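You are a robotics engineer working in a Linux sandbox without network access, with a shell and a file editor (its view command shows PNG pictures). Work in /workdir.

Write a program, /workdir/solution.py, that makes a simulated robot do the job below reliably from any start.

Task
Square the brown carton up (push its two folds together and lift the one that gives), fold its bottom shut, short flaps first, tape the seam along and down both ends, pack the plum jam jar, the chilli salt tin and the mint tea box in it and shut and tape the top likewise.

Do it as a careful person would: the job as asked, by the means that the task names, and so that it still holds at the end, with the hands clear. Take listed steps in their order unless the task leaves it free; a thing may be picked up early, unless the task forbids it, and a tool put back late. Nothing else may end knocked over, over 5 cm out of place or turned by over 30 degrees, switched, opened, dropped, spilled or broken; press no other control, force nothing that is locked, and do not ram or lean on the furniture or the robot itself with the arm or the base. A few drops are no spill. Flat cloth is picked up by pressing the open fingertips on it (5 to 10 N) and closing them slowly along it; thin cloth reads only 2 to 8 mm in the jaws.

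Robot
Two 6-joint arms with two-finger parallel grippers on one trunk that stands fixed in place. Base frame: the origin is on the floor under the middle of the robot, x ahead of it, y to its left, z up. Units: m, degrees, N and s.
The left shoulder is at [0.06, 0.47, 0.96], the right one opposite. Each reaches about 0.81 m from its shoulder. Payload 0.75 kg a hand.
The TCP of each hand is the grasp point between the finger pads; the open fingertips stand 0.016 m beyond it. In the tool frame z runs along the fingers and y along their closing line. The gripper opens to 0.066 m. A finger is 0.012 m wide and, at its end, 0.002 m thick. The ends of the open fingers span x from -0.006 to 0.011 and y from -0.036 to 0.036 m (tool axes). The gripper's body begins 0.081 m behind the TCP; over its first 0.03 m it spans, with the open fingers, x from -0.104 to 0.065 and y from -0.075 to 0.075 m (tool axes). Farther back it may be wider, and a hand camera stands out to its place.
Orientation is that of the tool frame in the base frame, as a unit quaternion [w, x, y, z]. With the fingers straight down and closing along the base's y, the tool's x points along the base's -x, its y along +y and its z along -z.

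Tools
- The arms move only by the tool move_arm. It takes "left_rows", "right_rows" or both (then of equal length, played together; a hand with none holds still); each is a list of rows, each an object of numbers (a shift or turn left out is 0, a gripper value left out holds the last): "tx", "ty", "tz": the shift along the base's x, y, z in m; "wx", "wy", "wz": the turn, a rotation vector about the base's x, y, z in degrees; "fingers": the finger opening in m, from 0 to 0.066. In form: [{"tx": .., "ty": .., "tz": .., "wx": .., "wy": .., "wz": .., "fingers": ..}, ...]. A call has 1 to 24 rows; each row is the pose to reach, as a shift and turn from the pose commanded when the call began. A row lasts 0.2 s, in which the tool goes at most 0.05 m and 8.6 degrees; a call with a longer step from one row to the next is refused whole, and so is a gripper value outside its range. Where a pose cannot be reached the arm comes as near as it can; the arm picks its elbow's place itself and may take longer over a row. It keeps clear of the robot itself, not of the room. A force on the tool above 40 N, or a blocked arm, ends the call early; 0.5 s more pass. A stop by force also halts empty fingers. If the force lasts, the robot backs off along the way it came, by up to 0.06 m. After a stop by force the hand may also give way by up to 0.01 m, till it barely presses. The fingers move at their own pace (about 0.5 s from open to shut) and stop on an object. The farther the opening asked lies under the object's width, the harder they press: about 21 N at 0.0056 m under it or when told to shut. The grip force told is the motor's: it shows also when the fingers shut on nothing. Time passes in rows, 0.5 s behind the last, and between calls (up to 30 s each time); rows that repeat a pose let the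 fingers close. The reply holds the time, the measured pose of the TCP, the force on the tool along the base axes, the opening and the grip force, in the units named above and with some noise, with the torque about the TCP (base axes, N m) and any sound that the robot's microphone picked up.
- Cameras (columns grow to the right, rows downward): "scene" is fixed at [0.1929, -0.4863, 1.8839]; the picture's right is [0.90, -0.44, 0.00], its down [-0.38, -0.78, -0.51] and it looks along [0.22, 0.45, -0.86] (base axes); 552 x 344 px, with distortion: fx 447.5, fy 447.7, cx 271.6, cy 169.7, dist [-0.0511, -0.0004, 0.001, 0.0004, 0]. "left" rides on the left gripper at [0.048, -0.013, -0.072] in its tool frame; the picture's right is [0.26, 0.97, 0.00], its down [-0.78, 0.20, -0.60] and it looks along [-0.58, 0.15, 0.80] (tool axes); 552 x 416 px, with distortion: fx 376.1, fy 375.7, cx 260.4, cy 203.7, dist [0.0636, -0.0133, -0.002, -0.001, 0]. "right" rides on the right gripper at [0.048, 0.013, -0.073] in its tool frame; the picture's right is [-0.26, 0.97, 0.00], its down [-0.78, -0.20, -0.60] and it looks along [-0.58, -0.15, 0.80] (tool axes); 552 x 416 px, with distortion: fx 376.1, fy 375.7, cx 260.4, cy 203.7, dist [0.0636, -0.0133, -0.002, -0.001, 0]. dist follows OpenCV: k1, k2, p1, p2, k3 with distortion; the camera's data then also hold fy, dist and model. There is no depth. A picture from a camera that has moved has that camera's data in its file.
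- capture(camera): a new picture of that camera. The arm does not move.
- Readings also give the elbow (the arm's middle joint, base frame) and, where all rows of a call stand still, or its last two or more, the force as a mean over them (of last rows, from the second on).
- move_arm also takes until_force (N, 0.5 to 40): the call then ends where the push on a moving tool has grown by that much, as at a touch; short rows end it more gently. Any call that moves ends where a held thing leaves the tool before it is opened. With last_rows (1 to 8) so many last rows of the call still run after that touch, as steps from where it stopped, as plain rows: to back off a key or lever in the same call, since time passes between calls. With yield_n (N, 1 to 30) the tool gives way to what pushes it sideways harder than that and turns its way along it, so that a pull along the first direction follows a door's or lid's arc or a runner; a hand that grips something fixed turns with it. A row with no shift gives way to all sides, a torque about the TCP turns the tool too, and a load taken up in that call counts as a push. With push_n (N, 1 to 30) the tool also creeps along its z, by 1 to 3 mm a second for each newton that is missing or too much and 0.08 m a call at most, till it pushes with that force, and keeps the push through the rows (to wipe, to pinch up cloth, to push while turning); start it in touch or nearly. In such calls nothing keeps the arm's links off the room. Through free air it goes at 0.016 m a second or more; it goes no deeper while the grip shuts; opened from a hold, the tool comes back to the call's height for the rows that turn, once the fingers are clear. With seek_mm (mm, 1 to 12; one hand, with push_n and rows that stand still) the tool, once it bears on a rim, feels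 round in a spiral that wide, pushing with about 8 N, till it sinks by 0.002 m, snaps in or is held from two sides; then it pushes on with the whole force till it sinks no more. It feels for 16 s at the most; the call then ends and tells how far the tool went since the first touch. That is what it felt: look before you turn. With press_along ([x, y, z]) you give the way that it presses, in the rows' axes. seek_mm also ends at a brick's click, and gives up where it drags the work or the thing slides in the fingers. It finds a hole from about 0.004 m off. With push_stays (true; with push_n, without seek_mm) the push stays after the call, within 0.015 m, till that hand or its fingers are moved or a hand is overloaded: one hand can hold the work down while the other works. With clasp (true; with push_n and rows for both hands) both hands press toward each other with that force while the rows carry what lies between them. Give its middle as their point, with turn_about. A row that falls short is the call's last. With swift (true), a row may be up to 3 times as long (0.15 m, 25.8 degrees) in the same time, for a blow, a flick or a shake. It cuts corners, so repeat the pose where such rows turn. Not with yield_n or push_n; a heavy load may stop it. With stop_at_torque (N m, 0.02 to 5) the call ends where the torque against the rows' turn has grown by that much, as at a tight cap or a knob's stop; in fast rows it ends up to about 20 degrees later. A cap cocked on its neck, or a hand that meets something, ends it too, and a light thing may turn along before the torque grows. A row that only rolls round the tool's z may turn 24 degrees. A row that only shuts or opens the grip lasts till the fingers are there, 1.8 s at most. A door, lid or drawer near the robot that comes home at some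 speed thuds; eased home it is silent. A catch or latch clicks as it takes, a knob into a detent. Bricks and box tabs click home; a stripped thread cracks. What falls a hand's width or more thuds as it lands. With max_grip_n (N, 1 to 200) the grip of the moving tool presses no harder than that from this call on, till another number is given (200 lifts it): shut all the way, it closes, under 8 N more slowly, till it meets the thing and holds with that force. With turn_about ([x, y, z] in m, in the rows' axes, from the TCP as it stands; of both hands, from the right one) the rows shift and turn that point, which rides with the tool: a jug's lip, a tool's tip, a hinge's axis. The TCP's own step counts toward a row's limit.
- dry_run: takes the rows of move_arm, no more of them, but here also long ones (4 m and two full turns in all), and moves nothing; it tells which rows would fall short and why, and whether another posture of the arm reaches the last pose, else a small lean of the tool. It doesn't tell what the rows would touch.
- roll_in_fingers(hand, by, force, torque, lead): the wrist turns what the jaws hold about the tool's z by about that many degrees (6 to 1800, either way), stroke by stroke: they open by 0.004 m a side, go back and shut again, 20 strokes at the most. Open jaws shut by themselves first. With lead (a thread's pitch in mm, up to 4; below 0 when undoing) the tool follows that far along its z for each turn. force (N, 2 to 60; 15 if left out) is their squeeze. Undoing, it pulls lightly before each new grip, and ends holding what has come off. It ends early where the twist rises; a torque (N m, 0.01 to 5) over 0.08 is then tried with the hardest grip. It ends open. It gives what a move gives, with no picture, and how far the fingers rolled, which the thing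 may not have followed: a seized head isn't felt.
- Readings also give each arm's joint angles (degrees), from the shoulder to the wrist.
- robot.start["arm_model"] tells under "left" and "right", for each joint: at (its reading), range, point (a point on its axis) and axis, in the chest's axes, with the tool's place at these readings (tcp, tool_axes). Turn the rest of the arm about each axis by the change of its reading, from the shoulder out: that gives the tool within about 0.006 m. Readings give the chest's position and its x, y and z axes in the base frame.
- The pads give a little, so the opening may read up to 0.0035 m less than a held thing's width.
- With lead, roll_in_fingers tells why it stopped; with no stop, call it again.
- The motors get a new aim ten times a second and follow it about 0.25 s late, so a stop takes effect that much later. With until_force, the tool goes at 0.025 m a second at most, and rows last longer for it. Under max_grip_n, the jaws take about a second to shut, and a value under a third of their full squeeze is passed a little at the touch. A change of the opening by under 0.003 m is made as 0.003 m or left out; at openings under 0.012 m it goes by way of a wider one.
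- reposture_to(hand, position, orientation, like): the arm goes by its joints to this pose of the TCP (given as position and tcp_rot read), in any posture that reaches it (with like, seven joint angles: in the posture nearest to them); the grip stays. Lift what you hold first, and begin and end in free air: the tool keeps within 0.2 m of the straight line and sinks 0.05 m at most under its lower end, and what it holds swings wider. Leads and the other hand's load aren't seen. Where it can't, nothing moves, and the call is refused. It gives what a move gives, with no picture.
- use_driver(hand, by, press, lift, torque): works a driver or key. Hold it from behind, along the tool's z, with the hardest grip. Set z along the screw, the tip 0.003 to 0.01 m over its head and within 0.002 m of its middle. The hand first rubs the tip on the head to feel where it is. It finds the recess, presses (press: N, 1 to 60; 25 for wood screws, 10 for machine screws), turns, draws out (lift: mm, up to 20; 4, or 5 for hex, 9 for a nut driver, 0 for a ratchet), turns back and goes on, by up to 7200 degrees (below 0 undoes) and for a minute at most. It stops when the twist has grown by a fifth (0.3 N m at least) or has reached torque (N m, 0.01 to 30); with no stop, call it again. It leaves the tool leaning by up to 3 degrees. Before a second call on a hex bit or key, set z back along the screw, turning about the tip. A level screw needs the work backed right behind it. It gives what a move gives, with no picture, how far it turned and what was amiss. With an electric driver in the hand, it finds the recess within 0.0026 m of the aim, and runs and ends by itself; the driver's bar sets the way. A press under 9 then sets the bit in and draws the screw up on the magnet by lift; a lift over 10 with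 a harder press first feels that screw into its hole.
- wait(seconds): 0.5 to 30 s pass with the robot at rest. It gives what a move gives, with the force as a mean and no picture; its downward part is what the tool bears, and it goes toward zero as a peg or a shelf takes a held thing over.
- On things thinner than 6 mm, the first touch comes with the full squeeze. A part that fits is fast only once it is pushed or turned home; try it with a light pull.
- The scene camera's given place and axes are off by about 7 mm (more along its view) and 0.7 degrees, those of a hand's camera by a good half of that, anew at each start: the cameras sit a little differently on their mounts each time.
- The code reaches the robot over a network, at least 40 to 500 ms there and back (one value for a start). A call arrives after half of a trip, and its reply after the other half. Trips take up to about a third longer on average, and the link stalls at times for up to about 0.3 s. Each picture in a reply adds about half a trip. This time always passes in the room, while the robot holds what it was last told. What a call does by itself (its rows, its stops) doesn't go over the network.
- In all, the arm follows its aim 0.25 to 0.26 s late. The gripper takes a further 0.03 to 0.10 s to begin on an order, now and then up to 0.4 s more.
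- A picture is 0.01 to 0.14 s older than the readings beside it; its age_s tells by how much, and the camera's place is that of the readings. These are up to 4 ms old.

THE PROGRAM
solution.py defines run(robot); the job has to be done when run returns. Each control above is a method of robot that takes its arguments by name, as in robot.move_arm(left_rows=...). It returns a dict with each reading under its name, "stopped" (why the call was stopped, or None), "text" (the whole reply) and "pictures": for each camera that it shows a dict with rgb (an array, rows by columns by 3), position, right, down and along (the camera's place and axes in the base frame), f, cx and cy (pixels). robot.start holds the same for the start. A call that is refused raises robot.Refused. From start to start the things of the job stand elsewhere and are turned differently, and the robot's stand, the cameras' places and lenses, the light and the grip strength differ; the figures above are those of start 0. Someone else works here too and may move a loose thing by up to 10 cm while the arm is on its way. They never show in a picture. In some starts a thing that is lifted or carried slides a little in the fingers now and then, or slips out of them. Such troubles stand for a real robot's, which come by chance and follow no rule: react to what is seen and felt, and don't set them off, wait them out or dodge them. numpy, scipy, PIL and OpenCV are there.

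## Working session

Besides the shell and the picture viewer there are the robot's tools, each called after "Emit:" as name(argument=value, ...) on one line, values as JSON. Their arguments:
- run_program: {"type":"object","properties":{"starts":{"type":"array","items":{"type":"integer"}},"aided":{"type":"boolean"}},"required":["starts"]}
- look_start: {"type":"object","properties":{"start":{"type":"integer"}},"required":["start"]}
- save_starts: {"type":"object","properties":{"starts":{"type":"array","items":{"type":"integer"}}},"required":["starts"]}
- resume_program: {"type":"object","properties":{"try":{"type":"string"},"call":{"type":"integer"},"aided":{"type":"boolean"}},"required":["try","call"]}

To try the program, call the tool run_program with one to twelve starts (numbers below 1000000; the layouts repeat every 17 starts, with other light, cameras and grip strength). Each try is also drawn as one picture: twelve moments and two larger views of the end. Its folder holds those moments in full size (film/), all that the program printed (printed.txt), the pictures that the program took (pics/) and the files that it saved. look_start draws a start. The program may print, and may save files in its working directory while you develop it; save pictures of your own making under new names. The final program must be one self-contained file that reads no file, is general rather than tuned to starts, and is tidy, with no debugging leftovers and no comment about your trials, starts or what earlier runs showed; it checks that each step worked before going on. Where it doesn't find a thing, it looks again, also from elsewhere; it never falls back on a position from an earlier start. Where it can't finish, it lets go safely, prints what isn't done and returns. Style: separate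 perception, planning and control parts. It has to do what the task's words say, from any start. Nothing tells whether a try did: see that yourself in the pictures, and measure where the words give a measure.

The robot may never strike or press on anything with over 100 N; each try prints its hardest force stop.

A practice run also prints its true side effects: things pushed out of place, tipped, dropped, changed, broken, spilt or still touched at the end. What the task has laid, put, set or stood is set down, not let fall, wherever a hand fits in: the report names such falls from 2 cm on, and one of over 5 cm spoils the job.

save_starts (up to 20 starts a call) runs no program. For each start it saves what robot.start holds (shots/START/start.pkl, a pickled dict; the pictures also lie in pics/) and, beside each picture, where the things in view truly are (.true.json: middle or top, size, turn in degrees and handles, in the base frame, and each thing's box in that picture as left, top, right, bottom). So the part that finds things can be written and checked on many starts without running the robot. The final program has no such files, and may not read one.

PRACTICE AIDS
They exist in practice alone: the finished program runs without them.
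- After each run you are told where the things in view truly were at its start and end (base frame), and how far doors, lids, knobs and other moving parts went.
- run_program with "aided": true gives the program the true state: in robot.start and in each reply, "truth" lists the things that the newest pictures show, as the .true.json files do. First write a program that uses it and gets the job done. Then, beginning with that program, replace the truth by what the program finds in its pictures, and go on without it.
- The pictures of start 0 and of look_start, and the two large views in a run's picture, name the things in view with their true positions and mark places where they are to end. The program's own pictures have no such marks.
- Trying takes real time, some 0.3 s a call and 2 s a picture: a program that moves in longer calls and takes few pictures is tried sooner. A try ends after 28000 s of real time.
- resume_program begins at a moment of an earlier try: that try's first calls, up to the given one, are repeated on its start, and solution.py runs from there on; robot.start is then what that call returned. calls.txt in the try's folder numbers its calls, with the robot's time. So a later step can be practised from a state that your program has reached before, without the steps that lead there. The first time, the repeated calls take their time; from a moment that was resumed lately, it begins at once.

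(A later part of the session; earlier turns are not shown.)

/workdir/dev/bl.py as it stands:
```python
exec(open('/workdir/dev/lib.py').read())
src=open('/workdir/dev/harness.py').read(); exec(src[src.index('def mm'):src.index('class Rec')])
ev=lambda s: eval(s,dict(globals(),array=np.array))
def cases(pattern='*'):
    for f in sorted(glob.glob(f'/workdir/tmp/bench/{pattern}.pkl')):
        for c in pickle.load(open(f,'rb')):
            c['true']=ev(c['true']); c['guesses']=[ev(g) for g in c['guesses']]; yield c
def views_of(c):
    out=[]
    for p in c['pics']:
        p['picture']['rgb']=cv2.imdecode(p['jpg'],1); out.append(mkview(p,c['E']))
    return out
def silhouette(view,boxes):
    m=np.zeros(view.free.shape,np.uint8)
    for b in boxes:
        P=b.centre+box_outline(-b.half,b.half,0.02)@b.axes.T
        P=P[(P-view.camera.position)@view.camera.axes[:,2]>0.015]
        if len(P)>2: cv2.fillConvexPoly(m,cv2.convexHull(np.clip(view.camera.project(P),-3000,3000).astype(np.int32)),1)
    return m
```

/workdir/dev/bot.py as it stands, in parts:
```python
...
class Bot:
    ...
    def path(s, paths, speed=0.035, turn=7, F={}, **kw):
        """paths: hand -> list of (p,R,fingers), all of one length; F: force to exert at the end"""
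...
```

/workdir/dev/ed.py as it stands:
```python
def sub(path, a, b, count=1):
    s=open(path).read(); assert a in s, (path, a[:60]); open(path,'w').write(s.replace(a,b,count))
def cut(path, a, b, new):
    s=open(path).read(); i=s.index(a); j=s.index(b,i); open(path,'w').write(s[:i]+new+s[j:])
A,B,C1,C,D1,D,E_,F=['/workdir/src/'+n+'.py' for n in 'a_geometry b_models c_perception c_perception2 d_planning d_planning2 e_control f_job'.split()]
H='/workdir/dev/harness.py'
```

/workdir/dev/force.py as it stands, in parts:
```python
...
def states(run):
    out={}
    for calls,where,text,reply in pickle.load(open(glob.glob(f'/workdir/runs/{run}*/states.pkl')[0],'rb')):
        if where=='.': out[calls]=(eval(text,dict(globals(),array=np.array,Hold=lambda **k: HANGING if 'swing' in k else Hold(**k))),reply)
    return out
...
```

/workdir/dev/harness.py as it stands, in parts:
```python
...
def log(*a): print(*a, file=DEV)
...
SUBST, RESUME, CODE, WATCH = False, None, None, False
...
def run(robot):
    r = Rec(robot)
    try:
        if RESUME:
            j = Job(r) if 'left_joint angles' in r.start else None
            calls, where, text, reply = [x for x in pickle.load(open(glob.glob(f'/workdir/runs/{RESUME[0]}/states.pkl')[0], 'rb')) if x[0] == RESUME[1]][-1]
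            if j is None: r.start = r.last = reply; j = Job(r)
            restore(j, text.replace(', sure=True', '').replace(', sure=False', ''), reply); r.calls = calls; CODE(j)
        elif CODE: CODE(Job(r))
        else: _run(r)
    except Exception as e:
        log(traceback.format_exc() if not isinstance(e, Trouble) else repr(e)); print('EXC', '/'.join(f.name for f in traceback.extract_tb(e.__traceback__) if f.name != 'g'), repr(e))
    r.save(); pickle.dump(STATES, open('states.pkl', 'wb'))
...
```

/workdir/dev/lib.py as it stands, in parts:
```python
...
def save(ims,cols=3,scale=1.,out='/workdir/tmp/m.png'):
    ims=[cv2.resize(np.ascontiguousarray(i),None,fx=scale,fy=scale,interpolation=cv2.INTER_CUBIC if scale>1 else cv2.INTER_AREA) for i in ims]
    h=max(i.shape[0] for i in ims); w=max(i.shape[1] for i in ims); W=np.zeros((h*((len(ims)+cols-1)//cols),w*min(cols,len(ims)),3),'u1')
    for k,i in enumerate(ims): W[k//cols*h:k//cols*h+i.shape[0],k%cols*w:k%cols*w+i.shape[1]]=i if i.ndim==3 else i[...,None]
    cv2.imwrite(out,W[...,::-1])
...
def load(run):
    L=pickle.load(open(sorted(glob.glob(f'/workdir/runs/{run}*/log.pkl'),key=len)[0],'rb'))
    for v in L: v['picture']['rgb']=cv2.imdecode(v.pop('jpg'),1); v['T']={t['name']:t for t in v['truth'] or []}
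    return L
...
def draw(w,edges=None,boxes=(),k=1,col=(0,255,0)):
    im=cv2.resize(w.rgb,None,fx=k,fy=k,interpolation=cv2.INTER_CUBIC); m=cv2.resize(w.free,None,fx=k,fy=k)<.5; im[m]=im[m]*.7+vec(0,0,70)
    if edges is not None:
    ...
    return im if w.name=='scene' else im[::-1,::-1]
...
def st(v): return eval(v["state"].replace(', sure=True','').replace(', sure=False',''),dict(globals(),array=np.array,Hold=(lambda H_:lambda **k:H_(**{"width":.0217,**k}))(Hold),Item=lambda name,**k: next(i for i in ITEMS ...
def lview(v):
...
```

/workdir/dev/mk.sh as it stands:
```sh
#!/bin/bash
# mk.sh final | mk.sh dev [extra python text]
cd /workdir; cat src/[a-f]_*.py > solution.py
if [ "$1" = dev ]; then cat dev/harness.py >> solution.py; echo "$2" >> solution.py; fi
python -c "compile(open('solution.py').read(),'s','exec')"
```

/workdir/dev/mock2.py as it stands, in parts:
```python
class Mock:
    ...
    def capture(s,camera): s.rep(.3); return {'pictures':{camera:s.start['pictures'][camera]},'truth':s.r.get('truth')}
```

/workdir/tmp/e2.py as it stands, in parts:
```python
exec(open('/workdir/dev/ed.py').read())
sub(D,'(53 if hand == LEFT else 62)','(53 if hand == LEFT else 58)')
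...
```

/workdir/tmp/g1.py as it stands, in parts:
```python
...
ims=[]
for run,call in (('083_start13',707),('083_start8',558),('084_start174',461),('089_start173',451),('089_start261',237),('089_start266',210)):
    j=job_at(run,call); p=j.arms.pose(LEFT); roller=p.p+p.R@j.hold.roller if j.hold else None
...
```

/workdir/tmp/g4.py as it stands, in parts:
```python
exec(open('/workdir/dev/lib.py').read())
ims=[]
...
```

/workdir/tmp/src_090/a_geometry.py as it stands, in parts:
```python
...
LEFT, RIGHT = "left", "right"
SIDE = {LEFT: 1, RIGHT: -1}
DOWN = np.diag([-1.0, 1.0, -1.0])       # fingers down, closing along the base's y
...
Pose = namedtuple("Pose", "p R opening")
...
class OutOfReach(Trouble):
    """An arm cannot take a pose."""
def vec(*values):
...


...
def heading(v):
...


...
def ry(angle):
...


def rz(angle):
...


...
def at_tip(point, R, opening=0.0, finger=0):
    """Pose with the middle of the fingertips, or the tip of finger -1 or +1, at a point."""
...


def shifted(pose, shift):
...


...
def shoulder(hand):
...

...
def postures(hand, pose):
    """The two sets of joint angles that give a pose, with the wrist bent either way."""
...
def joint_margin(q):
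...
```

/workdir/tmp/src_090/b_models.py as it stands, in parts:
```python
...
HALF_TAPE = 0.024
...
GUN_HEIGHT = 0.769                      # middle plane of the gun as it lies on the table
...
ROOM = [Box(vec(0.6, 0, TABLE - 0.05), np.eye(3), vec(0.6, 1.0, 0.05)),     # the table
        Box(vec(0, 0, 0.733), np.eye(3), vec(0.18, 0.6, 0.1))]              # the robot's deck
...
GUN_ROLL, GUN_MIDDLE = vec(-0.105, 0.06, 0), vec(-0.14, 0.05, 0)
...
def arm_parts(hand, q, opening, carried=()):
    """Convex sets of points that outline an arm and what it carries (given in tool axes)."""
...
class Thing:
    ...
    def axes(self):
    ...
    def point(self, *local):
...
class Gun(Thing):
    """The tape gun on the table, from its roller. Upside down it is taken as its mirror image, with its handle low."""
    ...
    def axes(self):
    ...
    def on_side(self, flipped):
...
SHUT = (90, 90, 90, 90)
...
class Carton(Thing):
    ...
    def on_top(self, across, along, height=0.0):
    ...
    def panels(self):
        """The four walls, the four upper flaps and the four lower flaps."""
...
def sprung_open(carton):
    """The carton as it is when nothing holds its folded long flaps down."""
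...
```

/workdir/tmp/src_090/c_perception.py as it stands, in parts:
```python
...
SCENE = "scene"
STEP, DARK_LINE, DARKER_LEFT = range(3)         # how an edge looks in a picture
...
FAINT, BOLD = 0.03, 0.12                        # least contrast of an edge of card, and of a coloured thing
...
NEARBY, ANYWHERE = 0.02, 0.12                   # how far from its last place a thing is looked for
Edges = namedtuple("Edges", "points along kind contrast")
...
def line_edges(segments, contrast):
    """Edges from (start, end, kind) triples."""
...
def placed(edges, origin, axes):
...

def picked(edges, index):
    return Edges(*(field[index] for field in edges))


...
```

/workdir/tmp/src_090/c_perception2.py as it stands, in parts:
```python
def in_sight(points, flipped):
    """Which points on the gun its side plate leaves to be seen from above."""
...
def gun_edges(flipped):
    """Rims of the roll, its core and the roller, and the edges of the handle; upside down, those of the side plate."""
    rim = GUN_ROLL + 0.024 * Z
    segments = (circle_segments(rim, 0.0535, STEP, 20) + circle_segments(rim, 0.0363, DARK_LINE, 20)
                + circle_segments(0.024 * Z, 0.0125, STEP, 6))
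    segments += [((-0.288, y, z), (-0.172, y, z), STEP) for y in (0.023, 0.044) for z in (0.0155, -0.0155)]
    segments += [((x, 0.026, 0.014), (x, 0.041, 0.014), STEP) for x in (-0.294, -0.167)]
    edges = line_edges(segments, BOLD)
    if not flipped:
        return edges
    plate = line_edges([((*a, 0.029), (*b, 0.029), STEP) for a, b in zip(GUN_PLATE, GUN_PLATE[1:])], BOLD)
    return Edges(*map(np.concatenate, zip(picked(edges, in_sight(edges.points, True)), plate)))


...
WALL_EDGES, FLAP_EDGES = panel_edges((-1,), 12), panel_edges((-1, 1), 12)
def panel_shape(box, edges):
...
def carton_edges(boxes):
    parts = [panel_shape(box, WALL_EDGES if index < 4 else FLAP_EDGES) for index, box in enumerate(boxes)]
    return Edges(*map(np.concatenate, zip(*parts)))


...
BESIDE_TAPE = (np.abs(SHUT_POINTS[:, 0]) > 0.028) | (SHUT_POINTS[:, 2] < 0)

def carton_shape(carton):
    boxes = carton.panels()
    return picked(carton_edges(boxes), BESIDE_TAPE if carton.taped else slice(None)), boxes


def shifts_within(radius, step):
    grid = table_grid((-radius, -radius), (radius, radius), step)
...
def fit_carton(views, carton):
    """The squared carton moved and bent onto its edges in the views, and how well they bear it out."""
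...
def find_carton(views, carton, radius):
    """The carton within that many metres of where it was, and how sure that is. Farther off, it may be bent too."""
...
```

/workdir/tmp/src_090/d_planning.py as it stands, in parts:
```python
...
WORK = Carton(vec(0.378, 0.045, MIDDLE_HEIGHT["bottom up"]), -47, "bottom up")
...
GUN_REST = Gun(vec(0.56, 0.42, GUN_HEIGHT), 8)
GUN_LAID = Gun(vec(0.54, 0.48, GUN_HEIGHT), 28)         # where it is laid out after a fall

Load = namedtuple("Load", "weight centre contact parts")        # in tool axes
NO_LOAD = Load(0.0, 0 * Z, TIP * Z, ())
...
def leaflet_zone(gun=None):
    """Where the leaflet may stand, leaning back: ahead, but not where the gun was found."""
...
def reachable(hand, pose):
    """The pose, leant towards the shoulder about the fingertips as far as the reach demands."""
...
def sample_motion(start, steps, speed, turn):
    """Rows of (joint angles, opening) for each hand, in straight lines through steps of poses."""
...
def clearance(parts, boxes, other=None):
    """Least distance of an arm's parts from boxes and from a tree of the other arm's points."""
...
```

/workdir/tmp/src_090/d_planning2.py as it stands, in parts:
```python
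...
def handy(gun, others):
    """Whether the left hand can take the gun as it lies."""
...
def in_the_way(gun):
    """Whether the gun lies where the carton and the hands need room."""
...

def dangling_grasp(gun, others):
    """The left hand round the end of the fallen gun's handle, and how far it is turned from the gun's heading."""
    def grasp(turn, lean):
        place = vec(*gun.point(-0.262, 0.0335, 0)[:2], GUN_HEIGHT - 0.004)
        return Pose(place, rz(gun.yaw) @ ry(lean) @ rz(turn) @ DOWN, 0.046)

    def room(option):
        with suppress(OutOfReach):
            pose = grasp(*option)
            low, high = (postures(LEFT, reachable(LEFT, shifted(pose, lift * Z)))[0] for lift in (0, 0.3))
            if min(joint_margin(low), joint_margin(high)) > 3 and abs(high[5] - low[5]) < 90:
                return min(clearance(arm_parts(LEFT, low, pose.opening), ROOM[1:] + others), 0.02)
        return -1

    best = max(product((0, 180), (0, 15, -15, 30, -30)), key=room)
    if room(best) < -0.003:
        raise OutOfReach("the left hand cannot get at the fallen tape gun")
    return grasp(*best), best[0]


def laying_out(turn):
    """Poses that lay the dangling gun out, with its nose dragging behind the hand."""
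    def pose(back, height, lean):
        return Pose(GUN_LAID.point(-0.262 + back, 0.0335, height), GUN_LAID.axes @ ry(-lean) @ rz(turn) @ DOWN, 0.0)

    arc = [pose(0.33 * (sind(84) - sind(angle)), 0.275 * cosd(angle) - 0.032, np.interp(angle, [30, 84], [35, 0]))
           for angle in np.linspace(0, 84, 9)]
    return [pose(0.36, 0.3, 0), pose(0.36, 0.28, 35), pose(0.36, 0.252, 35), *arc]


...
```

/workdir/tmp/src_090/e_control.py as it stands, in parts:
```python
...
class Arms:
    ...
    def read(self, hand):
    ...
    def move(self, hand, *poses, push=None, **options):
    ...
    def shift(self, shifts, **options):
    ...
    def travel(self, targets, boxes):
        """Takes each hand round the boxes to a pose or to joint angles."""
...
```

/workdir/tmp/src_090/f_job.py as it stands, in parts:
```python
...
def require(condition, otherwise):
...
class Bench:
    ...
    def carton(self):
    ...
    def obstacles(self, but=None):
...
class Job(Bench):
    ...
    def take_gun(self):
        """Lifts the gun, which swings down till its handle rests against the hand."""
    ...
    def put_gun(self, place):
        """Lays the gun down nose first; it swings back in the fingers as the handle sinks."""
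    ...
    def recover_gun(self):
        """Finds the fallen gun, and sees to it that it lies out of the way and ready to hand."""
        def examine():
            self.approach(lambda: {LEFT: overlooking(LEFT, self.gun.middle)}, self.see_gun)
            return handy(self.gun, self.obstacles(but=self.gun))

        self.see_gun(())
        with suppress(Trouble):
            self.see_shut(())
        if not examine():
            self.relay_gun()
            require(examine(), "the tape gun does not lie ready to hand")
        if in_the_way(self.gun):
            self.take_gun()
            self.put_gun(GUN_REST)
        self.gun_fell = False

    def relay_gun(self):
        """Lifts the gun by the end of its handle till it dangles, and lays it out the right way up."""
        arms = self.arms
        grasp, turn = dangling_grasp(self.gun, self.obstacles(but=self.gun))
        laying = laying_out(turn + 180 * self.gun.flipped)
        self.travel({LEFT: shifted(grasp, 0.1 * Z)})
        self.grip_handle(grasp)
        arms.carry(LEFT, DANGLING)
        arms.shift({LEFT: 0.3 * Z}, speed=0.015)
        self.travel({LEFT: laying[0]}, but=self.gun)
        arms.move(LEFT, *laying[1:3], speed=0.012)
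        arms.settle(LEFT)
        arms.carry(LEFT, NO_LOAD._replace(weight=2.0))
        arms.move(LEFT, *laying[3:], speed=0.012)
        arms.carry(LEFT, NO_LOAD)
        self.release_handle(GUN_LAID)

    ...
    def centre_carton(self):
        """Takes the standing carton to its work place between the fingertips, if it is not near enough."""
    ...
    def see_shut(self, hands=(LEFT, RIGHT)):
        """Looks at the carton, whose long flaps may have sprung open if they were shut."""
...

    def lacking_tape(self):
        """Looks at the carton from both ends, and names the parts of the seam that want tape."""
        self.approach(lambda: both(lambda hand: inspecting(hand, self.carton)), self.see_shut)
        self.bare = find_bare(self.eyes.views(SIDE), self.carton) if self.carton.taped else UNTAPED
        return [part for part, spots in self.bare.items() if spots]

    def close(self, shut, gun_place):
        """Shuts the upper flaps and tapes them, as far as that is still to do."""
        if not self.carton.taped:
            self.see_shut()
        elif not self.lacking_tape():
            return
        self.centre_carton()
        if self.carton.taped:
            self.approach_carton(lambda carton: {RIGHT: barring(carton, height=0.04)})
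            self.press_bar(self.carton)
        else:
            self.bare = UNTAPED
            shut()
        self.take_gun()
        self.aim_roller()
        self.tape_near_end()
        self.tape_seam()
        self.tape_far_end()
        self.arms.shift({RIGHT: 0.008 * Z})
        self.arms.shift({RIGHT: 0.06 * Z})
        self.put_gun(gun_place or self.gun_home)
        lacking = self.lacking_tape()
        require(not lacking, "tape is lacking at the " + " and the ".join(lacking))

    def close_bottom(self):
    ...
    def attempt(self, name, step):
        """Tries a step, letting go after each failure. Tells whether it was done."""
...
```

```bash
cd /workdir && sed -n '/^def bent/,/^def find_roller/p' src/c_perception2.py; cat > tmp/g5.py <<'E'
exec(open('/workdir/dev/lib.py').read())
L=load('090_start271'); v=L[103]; w=lview(v); d,_,_=st(v); print(d['cartons'])
ims=[]
for g in d['cartons']:
    f,s=find_carton([w],g,ANYWHERE); print(f,s); e,b=carton_shape(f); ims.append(draw(w,e,b,3)[330:800,560:1100])
t=replace(d['cartons'][0],centre=vec(.377,.015,.864),yaw=-51); f,s=fit_carton([w],t); print(f,s); e,b=carton_shape(f); ims.append(draw(w,e,b,3)[330:800,560:1100])
save(ims,3,1.)
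E
OMP_NUM_THREADS=1 python tmp/g5.py | cut -c1-330
```

```text
def bent(carton, values):
    """The carton nudged by three values, sheared by the fourth, and with its upper flaps turned by the rest."""
    shear = carton.shear + values[3]
    rise = HALF_SHORT * (cosd(shear) - cosd(carton.shear)) * (carton.attitude == "lying")
    moved = nudged(carton, values)
    return replace(moved, centre=moved.centre + rise * Z, shear=shear, upper=tuple(carton.upper + values[4:]))


def scan_flaps(views, carton):
    """The carton with each upper flap at the angle, within its play, that the views bear out best."""
    def score(option):
        boxes = option.panels()
        return support(views, panel_shape(boxes[4 + wall], FLAP_EDGES), boxes, option.centre)[0]

    for wall in (INNER, OUTER, FAR, NEAR):
        turns = sorted(np.arange(-carton.play[wall], carton.play[wall] + 1, 4.0), key=abs)
        carton = max((bent(carton, np.eye(8)[4 + wall] * turn) for turn in turns), key=score)
    return carton


def fit_carton(views, carton):
    """The squared carton moved and bent onto its edges in the views, and how well they bear it out."""
    def fitted(guess, play, reaches):
        spread = vec(0.01, 0.01, 4, 6, *np.clip(play, 0.5, 5))
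        return bent(guess, fit_edges(views, lambda values: carton_shape(bent(guess, values)), spread, reaches)[0])

    carton = fitted(scan_flaps(views, fitted(carton, np.zeros(4), (12, 10, 7, 5))), carton.play, (10, 8, 6, 4))
    total, count = support(views, *carton_shape(carton), carton.centre)
    return carton, total / max(count, 100)


def find_carton(views, carton, radius):
    """The carton within that many metres of where it was, and how sure that is. Farther off, it may be bent too."""
    far = radius > NEARBY
    turn, keep = (40, 4) if far else (8, 2)
    if carton.attitude == "flat":
        guesses = search_near(views, flat_shape, carton, radius, turn, keep)
        return best_fit(fit_pose(views, flat_shape, guess, (12, 8, 6, 4)) for guess in guesses)
    guesses = search_near(views, carton_shape, carton, radius, turn, keep)
    for shear in vec(-22, 0, 22) - carton.shear:
        if far and abs(shear) > 8 and carton.attitude != "upright" and not carton.taped:
            guesses += search_near(views, carton_shape, bent(carton, np.eye(8)[3] * shear), radius, turn, 1)
    fits = [fit_carton(views, guess) for guess in guesses]
    if far and best_fit(fits)[1] < SURE + 0.03 and any(carton.play):
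        fits += [fit_carton(views, replace(guess, play=np.where(carton.play, 48, 0))) for guess in (carton, best_fit(fits)[0])]
    return best_fit(fits)


def find_roller(view, roller, axes):
[Carton(centre=array([0.382, 0.04 , 0.864]), yaw=np.float64(-48.85499073265814), attitude='bottom up', shear=np.float64(0.21996951202112702), upper=(np.float64(89.99670949134892), np.float64(90.0), np.float64(89.94375364944689), np.float64(90.02738556234912)), lower=(0, 0, 0, 0), play=array([0, 0, 0, 0]), taped=True), Carton(cen
Carton(centre=array([0.378, 0.012, 0.864]), yaw=np.float64(-51.63779368111807), attitude='bottom up', shear=np.float64(-0.44517295985412253), upper=(np.float64(89.99670949134892), np.float64(90.0), np.float64(89.95115090956769), np.float64(90.03731170959504)), lower=(0, 0, 0, 0), play=array([0, 0, 0, 0]), taped=True) 0.36281323
Carton(centre=array([0.377, 0.013, 0.864]), yaw=np.float64(-51.64410948486622), attitude='bottom up', shear=np.float64(-0.41778105363875795), upper=(np.float64(90.0), np.float64(90.0), np.float64(51.76856925909602), np.float64(41.763794475112235)), lower=(0, 0, 0, 0), play=(0, 0, 40, 40), taped=False) 0.5469528
Carton(centre=array([0.378, 0.012, 0.864]), yaw=np.float64(-51.42629037250606), attitude='bottom up', shear=np.float64(-0.282575848957349), upper=(np.float64(89.99670949134892), np.float64(90.0), np.float64(89.95393755441309), np.float64(90.03512545131909)), lower=(0, 0, 0, 0), play=array([0, 0, 0, 0]), taped=True) 0.36844283
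```

View /workdir/tmp/m.png

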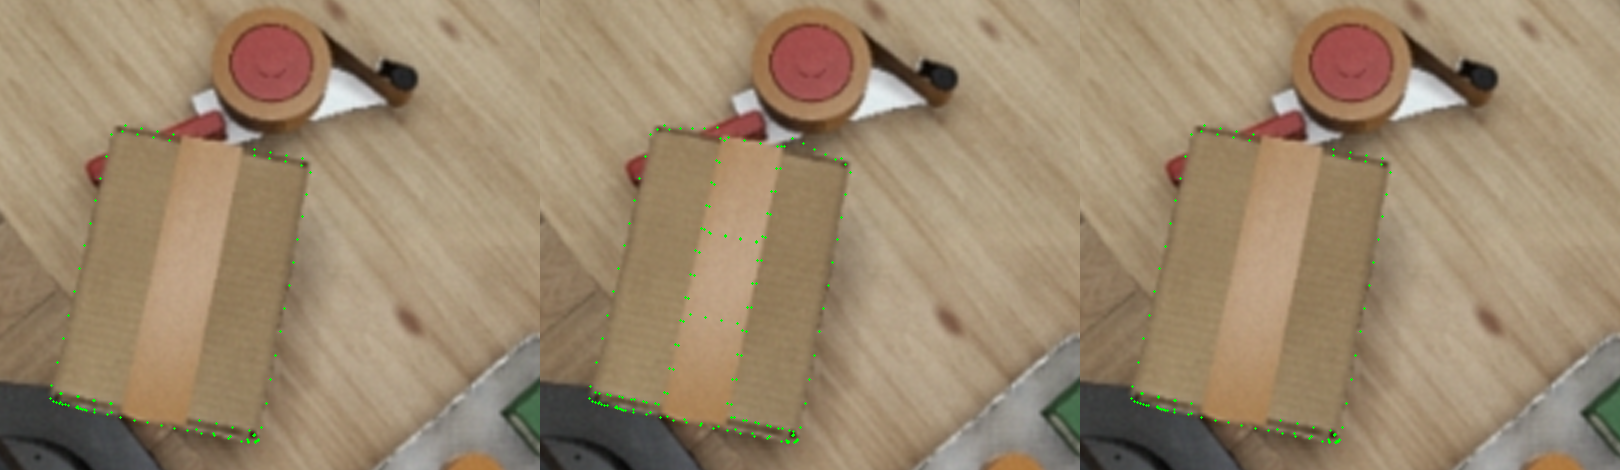

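```bash
cd /workdir && python - <<'E'
exec(open('dev/ed.py').read())
sub(C,'''

def carton_shape(carton):
    boxes = carton.panels()
    return picked(carton_edges(boxes), BESIDE_TAPE if carton.taped else slice(None)), boxes
''','''TAPE_EDGES = line_edges([((x, -0.1, 0.0005), (x, 0.1, 0.0005), STEP) for x in (-HALF_TAPE, HALF_TAPE)], FAINT)


def carton_shape(carton):
    boxes = carton.panels()
    edges = carton_edges(boxes)
    if carton.taped:
        edges = joined(picked(edges, BESIDE_TAPE), placed(TAPE_EDGES, carton.on_top(0, 0), carton.axes))
    return edges, boxes
''')
sub(C,'''    parts = [panel_shape(box, WALL_EDGES if index < 4 else FLAP_EDGES) for index, box in enumerate(boxes)]
    return Edges(*map(np.concatenate, zip(*parts)))
''','''    return joined(*(panel_shape(box, WALL_EDGES if index < 4 else FLAP_EDGES) for index, box in enumerate(boxes)))
''')
sub(C,'''Edges(*map(np.concatenate, zip(picked(edges, in_sight(edges.points, True)), plate)))''','joined(picked(edges, in_sight(edges.points, True)), plate)')
sub(C1,'def picked(','''def joined(*parts):
    return Edges(*map(np.concatenate, zip(*parts)))


def picked(''')
cut(D,'def dangling_grasp(','def laying_out(','''def roomiest(poses, lift, others):
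    """Of some poses for the left hand, the one with most room from which it can also rise so far."""
    def room(pose):
        with suppress(OutOfReach):
            low, high = (postures(LEFT, reachable(LEFT, shifted(pose, height * Z)))[0] for height in (0, lift))
            if min(joint_margin(low), joint_margin(high)) > 3 and np.abs(high - low).max() < 90:
                return min(clearance(arm_parts(LEFT, low, pose.opening), ROOM[1:] + others), 0.025)
        return 0

    best = max(poses, key=room)
    if room(best) < 0.01:
        raise OutOfReach("the left hand cannot get at the fallen tape gun")
    return best


def gun_dragging(gun, others):
    """Poses that take the left fingertips from the top of the fallen gun's roll to the open table."""
    def pose(point, turn, lean, roll=0):
        return at_tip(point, rz(heading(point - shoulder(LEFT)) + turn) @ ry(-lean) @ rz(roll) @ DOWN, 0.02)

    top = gun.point(*GUN_ROLL) * (1, 1, 0) + (GUN_HEIGHT + 0.029) * Z
    start = roomiest([pose(top, *option) for option in product((0, -30, 30, -60, 60), (20, 35, 50), (0, 90, -90))], 0.05, others)
    past_carton = [vec(0.55, 0.28, top[2])] if top[0] > 0.47 and top[1] < 0.25 else []
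    return [start, *(at_tip(point, start.R, 0.02) for point in past_carton), pose(vec(*OPEN_TABLE, top[2]), 0, 20)]


def dangling_grasp(gun, others):
    """The left hand round the end of the fallen gun's handle."""
    place = vec(*gun.point(-0.262, 0.0335, 0)[:2], GUN_HEIGHT - 0.004)
    return roomiest([Pose(place, rz(gun.yaw) @ ry(lean) @ rz(turn) @ DOWN, 0.046)
                     for lean, turn in product((0, 15, -15), (0, 180))], 0.3, others)


''')
sub(D1,'GUN_LAID = Gun(vec(0.54, 0.48, GUN_HEIGHT), 28)         # where it is laid out after a fall\n','GUN_LAID = Gun(vec(0.54, 0.48, GUN_HEIGHT), 28)         # where it is laid out after a fall\nOPEN_TABLE = (0.46, 0.46)                       # where there is room all round it\n')
sub(F,'''        if not examine():
            self.relay_gun()
            require(examine(), "the tape gun does not lie ready to hand")
        if in_the_way(self.gun):
            self.take_gun()
            self.put_gun(GUN_REST)
        self.gun_fell = False
''','''        for remedy in (self.drag_gun, self.relay_gun, None):
            if examine():
                break
            require(remedy, "the tape gun does not lie ready to hand")
            remedy()
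        self.gun_fell = False

    def drag_gun(self):
        """Presses on the gun's roll and drags it to the open table."""
        arms, roll = self.arms, self.gun.point(*GUN_ROLL)
        way = vec(*OPEN_TABLE, roll[2]) - roll
        if np.linalg.norm(way) < 0.05:
            return
        start, *poses = gun_dragging(self.gun, self.obstacles(but=self.gun))
        self.travel({LEFT: shifted(start, 0.04 * Z)})
        arms.move(LEFT, start, speed=0.008, push=-9 * Z)
        self.gun = replace(self.gun, centre=self.gun.centre + way)
        arms.move(LEFT, *poses, speed=0.012, push=-9 * Z)
        arms.shift({LEFT: 0.06 * Z})
''')
sub(F,'''            return handy(self.gun, self.obstacles(but=self.gun))
''','''            return handy(self.gun, self.obstacles(but=self.gun)) and not in_the_way(self.gun)
''')
sub(F,'''        grasp, turn = dangling_grasp(self.gun, self.obstacles(but=self.gun))
        laying = laying_out(turn + 180 * self.gun.flipped)
''','''        grasp = dangling_grasp(self.gun, self.obstacles(but=self.gun))
        laying = laying_out(0 if grasp.R[:, 1] @ self.gun.axes[:, 1] > 0 else 180)
''')
sub(F,'''        self.arms.shift({RIGHT: 0.008 * Z})
        self.arms.shift({RIGHT: 0.06 * Z})
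        self.put_gun(gun_place or self.gun_home)
''','''        self.put_gun(gun_place or self.gun_home)
        self.arms.shift({RIGHT: 0.008 * Z})
        self.arms.shift({RIGHT: 0.06 * Z})
''')
E
OMP_NUM_THREADS=1 python tmp/g5.py | grep -o "taped=.*" | tail -3; cat dev/bench.py | cut -c1-200 | head -30; ls -la tmp/*.pkl | head; cat > tmp/g6.py <<'E'
exec(open('/workdir/dev/lib.py').read())
for m,yaw,fl,c in (((.33,.193),17,1,None),((.53,.134),-17,0,None),((.551,.031),44,0,(.305,-.032)),((.484,.165),86,1,None),((.434,.182),29,0,None),((.599,.056),88,0,None),((.467,.158),95,1,None),((.49,.198),8,0,None),((.332,.429),70,1,None)):
    g=Gun(vec(*m,GUN_HEIGHT),yaw).on_side(bool(fl)); g=replace(g,centre=g.centre+(g.centre-g.middle)*(1,1,0))
    car=replace(WORK,upper=SHUT) if c is None else replace(WORK,centre=vec(*c,.864),upper=SHUT)
    try:
        P=gun_dragging(g,car.boxes()+[leaflet_zone()]); q=postures(LEFT,reachable(LEFT,P[0]))[0]
        rows=sample_motion({LEFT:q},[{LEFT:p} for p in P[1:]],.012,7); Q=np.array([r[LEFT][0] for r in rows])
        print(m,len(rows),q.round(),round(min(clearance(arm_parts(LEFT,q,.02),car.boxes()+[leaflet_zone()]+ROOM) for q in Q),3))
    except OutOfReach as e: print(m,e)
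E
OMP_NUM_THREADS=1 python tmp/g6.py
```

```text
taped=True) 0.6404338
taped=False) 0.5469528
taped=True) 0.64043903
exec(open('/workdir/dev/bl.py').read())
from multiprocessing import Pool
cv2.setNumThreads(1)
mode,every=sys.argv[1],int(sys.argv[2])
def look(V,guesses):
    f,s=track(find_carton,V,guesses); return f,s,s
def work(run):
    rng=np.random.default_rng(2); out=[]
    for k,c in enumerate(cases(run)):
        t=c['true']
        if t is None or k%every: continue
        V=views_of(c); G=c['guesses']; t0=time.process_time()
        if mode=='moved':
            d=rz(rng.uniform(0,360))@X*rng.uniform(.03,.1); a=rng.uniform(-20,20); G=[nudged(g,(d[0],d[1],a)) for g in G]
        f,s,s0=look(V,G); same=f.attitude==t.attitude
        e=(f.centre-t.centre)[:2]*1000; dy=wrap(f.yaw-t.yaw); ds=f.shear-t.shear if same and f.attitude!='flat' else 0
        df=np.abs(np.subtract(f.upper,t.upper)).max() if same and f.attitude!='flat' else 0
        bad=not same or np.linalg.norm(e)>12 or abs(dy)>6 or abs(ds)>8
        out.append((bad,s>SURE,df>20,time.process_time()-t0))
        if bad or s<=SURE or df>20: print(run,c['n'],c['where'][-32:],len(V),'%.2f %.2f'%(s0,s),show(f),'| true',show(t),'WRONG' if bad and s>SURE else '',flush=True)
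    return out
runs=sorted({os.path.basename(f)[:-4] for a in sys.argv[3:] for f in glob.glob(f'/workdir/tmp/bench/{a}*.pkl')})
with Pool(2) as p: R=np.array(sum(p.map(work,runs,1),[]),float)
print(len(R),'wrong',(R[:,0]*R[:,1]).sum(),'unsure',(1-R[:,1]).sum(),'flaps',R[:,2].sum(),'cpu',R[:,3].mean())
-rw-r--r-- 1 agent agent      523 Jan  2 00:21 tmp/E102.pkl
-rw-r--r-- 1 agent agent      523 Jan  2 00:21 tmp/E105.pkl
-rw-r--r-- 1 agent agent      523 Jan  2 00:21 tmp/E109.pkl
-rw-r--r-- 1 agent agent      523 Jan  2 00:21 tmp/E110.pkl
-rw-r--r-- 1 agent agent      523 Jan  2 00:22 tmp/E113.pkl
-rw-r--r-- 1 agent agent      523 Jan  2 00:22 tmp/E117.pkl
-rw-r--r-- 1 agent agent 24766217 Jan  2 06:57 tmp/bare.pkl
-rw-r--r-- 1 agent agent    80701 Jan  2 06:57 tmp/bare2.pkl
-rw-r--r-- 1 agent agent   580642 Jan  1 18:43 tmp/cal1.pkl
-rw-r--r-- 1 agent agent   580642 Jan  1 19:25 tmp/cal1b.pkl
(0.33, 0.193) 23 [  31.   18.  129.   78.   23. -113.] 0.039
(0.53, 0.134) 30 [30. 49. 62. 14. 53. 49.] 0.027
(0.551, 0.031) 36 [39. 58. 45.  0. 57.  0.] 0.056
(0.484, 0.165) 25 [  19.   32.  114.  101.   32. -133.] 0.048
(0.434, 0.182) 21 [ 24.  26. 115.  63.  24. -95.] 0.042
(0.599, 0.056) 33 [ 26.  50.  75.  68.  31. -93.] 0.029
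(0.467, 0.158) 26 [  21.   30.  117.  103.   33. -137.] 0.048
(0.49, 0.198) 24 [29. 33. 93.  0. 34. 90.] 0.037
(0.332, 0.429) 9 [  2.   1. 148.   0.  11.   0.] 0.056
```

```bash
cd /workdir && cat > tmp/g7.py <<'E'
exec(open('/workdir/dev/lib.py').read())
from multiprocessing import Pool
cv2.setNumThreads(1)
def work(run):
    L=load(run); out=[]
    for i,v in enumerate(L):
        if v['camera']!='scene' or i+2>=len(L): continue
        w=v['where']
        if not ('lacking_tape' in w or (run=='083_start8' and 174<i<180)): continue
        d,_,_=st(v); c=d['cartons'][0]
        if not isinstance(c,Carton): continue
        c=replace(c,upper=SHUT,play=(0,0,0,0),taped=True)
        V=[lview(x) for x in L[i:i+3] if x is v or x['camera']!='scene']
        r=[find_carton(U,g,NEARBY)[1] for U in (V,V[:1]) for g in (c,sprung_open(c))]
        out.append('%d:'%i+'/'.join('%.2f'%x for x in r))
    return run+' '+'  '.join(out[:3])
runs=[os.path.basename(r) for r in sorted(glob.glob('/workdir/runs/089_*'))]+['083_start8']+['090_start%d'%n for n in (270,271,273,275,277)]
with Pool(2) as p: print('\n'.join(p.map(work,runs,1)))
E
OMP_NUM_THREADS=1 python tmp/g7.py
```

```text
089_start173 70:0.88/0.43/0.77/0.46  73:0.87/0.37/0.74/0.44
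089_start176 80:0.84/0.45/0.75/0.48  83:0.85/0.45/0.77/0.50  142:0.84/0.31/0.83/0.45
089_start184 
089_start201 72:0.97/0.46/0.83/0.65  75:0.96/0.45/0.80/0.70  132:0.88/0.29/0.63/0.40
089_start260 68:0.89/0.49/0.26/0.39  71:0.90/0.49/0.30/0.30  135:0.83/0.37/0.24/0.38
089_start261 78:0.93/0.49/0.88/0.50  81:0.94/0.45/0.86/0.50  152:0.80/0.35/0.93/0.52
089_start262 80:0.94/0.41/0.76/0.43  83:0.94/0.42/0.76/0.47  140:0.94/0.25/0.66/0.34
089_start263 80:0.95/0.45/0.82/0.60  83:0.95/0.45/0.82/0.53  140:0.97/0.31/0.74/0.46
089_start264 70:0.91/0.41/0.75/0.50  73:0.91/0.42/0.76/0.52  130:0.91/0.29/0.80/0.43
089_start265 72:0.94/0.45/0.68/0.49  75:0.94/0.44/0.69/0.49
089_start266 
089_start267 70:0.92/0.37/0.77/0.56  73:0.92/0.37/0.77/0.58  130:0.88/0.33/0.84/0.54
083_start8 118:0.92/0.49/0.76/0.54  121:0.92/0.48/0.76/0.55  175:0.72/0.72/0.72/0.72
090_start270 92:0.79/0.43/0.68/0.56  95:0.79/0.42/0.68/0.55
090_start271 76:0.80/0.37/0.58/0.44  79:0.81/0.36/0.58/0.46
090_start273 74:0.91/0.48/0.84/0.68  77:0.92/0.47/0.83/0.68
090_start275 76:0.95/0.45/0.72/0.53  79:0.96/0.45/0.73/0.53
090_start277 68:0.93/0.36/0.86/0.48  71:0.93/0.47/0.85/0.49
```

```bash
cd /workdir && for n in 270 275 277 279; do grep -n "recover_gun pic" runs/090_start$n/dev.txt | head -4 | tr '\n' ';'; echo; done; python - <<'E'
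exec(open('dev/ed.py').read())
sub(H,'''        if RESUME:
''','''        global RESUME
        if isinstance(RESUME, list):
            def gap(c):
                reply = [x for x in pickle.load(open(f'/workdir/runs/{c[0]}/states.pkl', 'rb')) if x[0] == c[1]][-1][3]
                return abs(reply['t'] - r.start['t']) + sum(np.abs(np.subtract(reply[h + '_joint angles'], r.start.get(h + '_joint angles', reply[h + '_joint angles']))).sum() for h in SIDE)
            RESUME = min(RESUME, key=gap); log('RESUME', RESUME)
        if RESUME:
''')
E
```

```text
177:> 205 t=330 recover_gun pic 74;322:> 331 t=522 recover_gun pic 101;349:> 361 t=579 recover_gun pic 113;377:> 392 t=639 recover_gun pic 125;
252:> 269 t=442 recover_gun pic 85;282:> 305 t=525 recover_gun pic 99;373:> 400 t=715 recover_gun pic 122;397:> 424 t=754 recover_gun pic 130;
249:> 262 t=466 recover_gun pic 77;264:> 276 t=494 recover_gun pic 83;276:> 285 t=508 recover_gun pic 87;288:> 294 t=520 recover_gun pic 91;
255:> 272 t=461 recover_gun pic 85;282:> 299 t=521 recover_gun pic 93;306:> 321 t=566 recover_gun pic 99;
```

```bash
cd /workdir && cat > tmp/t_rec.py <<'E'
RESUME=[('090_start270',331),('090_start275',400),('090_start277',262),('090_start279',272)]
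def CODE(j):
    global WATCH
    j.attempt('rec', j.recover_gun)
    j.arms.robot.capture(camera=SCENE); g = j.arms.robot.truth['red tape gun']; log('RESULT', 'FELL' if j.gun_fell else 'ok', g['centre'], g['yaw'], g['tilt'])
    j.see_shut(); WATCH = True; j.centre_carton()
E
dev/mk.sh dev "$(cat tmp/t_rec.py)"
```

```text
(no output)
```

Emit:
resume_program(try="090_start279", call=272, aided=true)

```text
start 279: the program ran to its end; ended at 630 s after 97 calls; force stops 1, the hardest at 48 N; side effects: none; picture: runs/091_start279/film.png
truly, at the start (base frame, m): plum jam jar middle [0.253, -0.251, 0.775], turned -114.0 degrees; brown carton inside top [0.348, 0.046, 0.818], turned -9.0 degrees; chilli salt tin middle [0.335, -0.288, 0.77], turned -114.0 degrees; mint tea box middle [0.418, -0.324, 0.777], turned -114.0 degrees; brown carton left wall middle [0.325, 0.092, 0.748], turned to 2.0 degrees (shut 90.0, open 0.0); brown carton left top flap middle [0.338, 0.173, 0.748], turned to 0.0 degrees (shut 90.0, open 0.0); brown carton left bottom flap middle [0.312, 0.01, 0.748], turned to 0.0 degrees (shut 90.0, open 0.0); brown carton front top flap middle [0.368, 0.172, 0.742], turned to 0.0 degrees (shut 90.0, open 0.0); brown carton front bottom flap middle [0.342, 0.002, 0.742], turned to 0.0 degrees (shut 90.0, open 0.0); brown carton back wall middle [0.503, 0.064, 0.751], turned to 178.0 degrees (shut 90.0, open 0.0); brown carton back top flap middle [0.516, 0.149, 0.751], turned to 0.0 degrees (shut 90.0, open 0.0); brown carton back bottom flap middle [0.49, -0.021, 0.751], turned to 0.0 degrees (shut 90.0, open 0.0); pantry tray middle [0.335, -0.288, 0.746], turned -114.0 degrees; red tape gun middle [0.331, 0.375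, 0.769], turned 23.0 degrees
truly, at the end (base frame, m): brown carton middle [0.363, 0.058, 0.864], turned -135.0 degrees; plum jam jar middle [0.253, -0.251, 0.775], turned -114.0 degrees; brown carton inside top [0.417, 0.004, 0.906], turned -135.0 degrees; chilli salt tin middle [0.335, -0.288, 0.77], turned -114.0 degrees; mint tea box middle [0.418, -0.324, 0.777], turned -114.0 degrees; brown carton left wall middle [0.491, 0.077, 0.864], turned to 87.4 degrees (shut 90.0, open 0.0); brown carton right wall middle [0.339, -0.074, 0.864], turned to 87.4 degrees (shut 90.0, open 0.0); brown carton right bottom flap middle [0.367, -0.048, 0.907], turned to 92.6 degrees (shut 90.0, open 0.0); brown carton left bottom flap middle [0.463, 0.051, 0.908], turned to 90.4 degrees (shut 90.0, open 0.0); brown carton front bottom flap middle [0.39, 0.031, 0.912], turned to 90.3 degrees (shut 90.0, open 0.0); brown carton left top flap middle [0.491, 0.077, 0.782], turned to 0.2 degrees (shut 90.0, open 0.0); brown carton right top flap middle [0.339, -0.074, 0.782], turned to 0.0 degrees (shut 90.0, open 0.0); brown carton back bottom flap middle [0.44, -0.028, 0.912], turned to 90.3 degrees (shut 90.0, open 0.0); brown carton back wall middle [0.467, -0.055, 0.864], turned to 92.6 degrees (shut 90.0, open 0.0); brown carton front top flap middle [0.363, 0.058, 0.778], turned to 0.6 degrees (shut 90.0, open 0.0); brown carton back top flap middle [0.466, -0.055, 0.778], turned to 1.1 degrees (shut 90.0, open 0.0)
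truly, parts that move: brown carton left wall turns from 90 (shut) to 0 (open) degrees: 2 at the start, 2 to 134.6 on the way, 87.4 at the end; brown carton left top flap turns from 90 (shut) to 0 (open) degrees: 0 at the start, 0 to 0.4 on the way, 0.2 at the end; brown carton left bottom flap turns from 90 (shut) to 0 (open) degrees: 0 at the start, -0.4 to 152.3 on the way, 90.4 at the end; brown carton front top flap turns from 90 (shut) to 0 (open) degrees: 0 at the start, -0.4 to 3.2 on the way, 0.6 at the end; brown carton front bottom flap turns from 90 (shut) to 0 (open) degrees: 0 at the start, 0 to 90.4 on the way, 90.3 at the end; brown carton back wall turns from 90 (shut) to 0 (open) degrees: 178 at the start, 45.4 to 178 on the way, 92.6 at the end; brown carton back top flap turns from 90 (shut) to 0 (open) degrees: 0 at the start, 0 to 2.8 on the way, 1.1 at the end; brown carton back bottom flap turns from 90 (shut) to 0 (open) degrees: 0 at the start, 0 to 90.4 on the way, 90.3 at the end
Trouble in rec: a move was cut short: stopped in row 1 (left hand): the force on the tool passed its limit at 48 N (the readings are from after the stop); the commanded pose is now the measured one.
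EXC run/CODE/centre_carton/require Trouble('the carton is not at its work place')
```

Emit:
resume_program(try="090_start277", call=262, aided=true)

```text
start 277: the program ran to its end; ended at 533 s after 56 calls; force stops 0; side effects: none; picture: runs/092_start277/film.png
truly, at the start (base frame, m): plum jam jar middle [0.368, -0.236, 0.775], turned -87.0 degrees; brown carton inside top [0.338, 0.18, 0.818], turned -99.0 degrees; chilli salt tin middle [0.458, -0.23, 0.77], turned -87.0 degrees; mint tea box middle [0.548, -0.225, 0.777], turned -87.0 degrees; brown carton left bottom flap middle [0.303, 0.216, 0.748], turned to 0.0 degrees (shut 90.0, open 0.0); brown carton front bottom flap middle [0.294, 0.187, 0.742], turned to 0.0 degrees (shut 90.0, open 0.0); brown carton left wall middle [0.384, 0.203, 0.748], turned to 2.0 degrees (shut 90.0, open 0.0); brown carton back bottom flap middle [0.27, 0.039, 0.751], turned to 0.0 degrees (shut 90.0, open 0.0); brown carton back wall middle [0.355, 0.025, 0.751], turned to 178.0 degrees (shut 90.0, open 0.0); brown carton left top flap middle [0.466, 0.189, 0.748], turned to 0.0 degrees (shut 90.0, open 0.0); brown carton front top flap middle [0.465, 0.159, 0.742], turned to 0.0 degrees (shut 90.0, open 0.0); brown carton right wall middle [0.35, -0.005, 0.744], turned to 2.0 degrees (shut 90.0, open 0.0); brown carton back top flap middle [0.44, 0.011, 0.751], turned to 0.0 degrees (shut 90.0, open 0.0); brown carton right top flap middle [0.431, -0.018, 0.744], turned to -0.0 degrees (shut 90.0, open 0.0); pantry tray middle [0.458, -0.23, 0.746], turned -87.0 degrees; red tape gun middle [0.431, 0.431, 0.769], turned -8.0 degrees
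truly, at the end (base frame, m): brown carton middle [0.342, 0.085, 0.864], turned -137.0 degrees; plum jam jar middle [0.368, -0.236, 0.775], turned -87.0 degrees; brown carton inside top [0.394, 0.029, 0.906], turned -137.0 degrees; chilli salt tin middle [0.458, -0.23, 0.77], turned -87.0 degrees; mint tea box middle [0.548, -0.225, 0.777], turned -87.0 degrees; brown carton right wall middle [0.316, -0.044, 0.864], turned to 89.9 degrees (shut 90.0, open 0.0); brown carton left wall middle [0.473, 0.101, 0.864], turned to 89.9 degrees (shut 90.0, open 0.0); brown carton right bottom flap middle [0.344, -0.018, 0.906], turned to 94.0 degrees (shut 90.0, open 0.0); brown carton left bottom flap middle [0.445, 0.075, 0.906], turned to 93.8 degrees (shut 90.0, open 0.0); brown carton front bottom flap middle [0.368, 0.057, 0.912], turned to 90.6 degrees (shut 90.0, open 0.0); brown carton right top flap middle [0.316, -0.044, 0.782], turned to 0.2 degrees (shut 90.0, open 0.0); brown carton left top flap middle [0.473, 0.101, 0.782], turned to -0.2 degrees (shut 90.0, open 0.0); brown carton back bottom flap middle [0.421, 0.0, 0.912], turned to 90.6 degrees (shut 90.0, open 0.0); brown carton back wall middle [0.447, -0.028, 0.864], turned to 90.1 degrees (shut 90.0, open 0.0); leaflet middle [0.759, 0.109, 0.873], turned -93.0 degrees; red tape gun middle [0.504, 0.421, 0.769], turned 117.0 degrees
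truly, parts that move: brown carton left bottom flap turns from 90 (shut) to 0 (open) degrees: 0 at the start, -0.5 to 152.8 on the way, 93.8 at the end; brown carton front bottom flap turns from 90 (shut) to 0 (open) degrees: 0 at the start, 0 to 90.6 on the way, 90.6 at the end; brown carton left wall turns from 90 (shut) to 0 (open) degrees: 2 at the start, 2 to 135 on the way, 89.9 at the end; brown carton back bottom flap turns from 90 (shut) to 0 (open) degrees: 0 at the start, 0 to 90.6 on the way, 90.6 at the end; brown carton back wall turns from 90 (shut) to 0 (open) degrees: 178 at the start, 45 to 178 on the way, 90.1 at the end; brown carton left top flap turns from 90 (shut) to 0 (open) degrees: 0 at the start, -0.2 to 0 on the way, -0.2 at the end; brown carton front top flap turns from 90 (shut) to 0 (open) degrees: 0 at the start, -0.8 to 3.4 on the way, 1.3 at the end; brown carton right wall turns from 90 (shut) to 0 (open) degrees: 2 at the start, 2 to 135 on the way, 89.9 at the end
```

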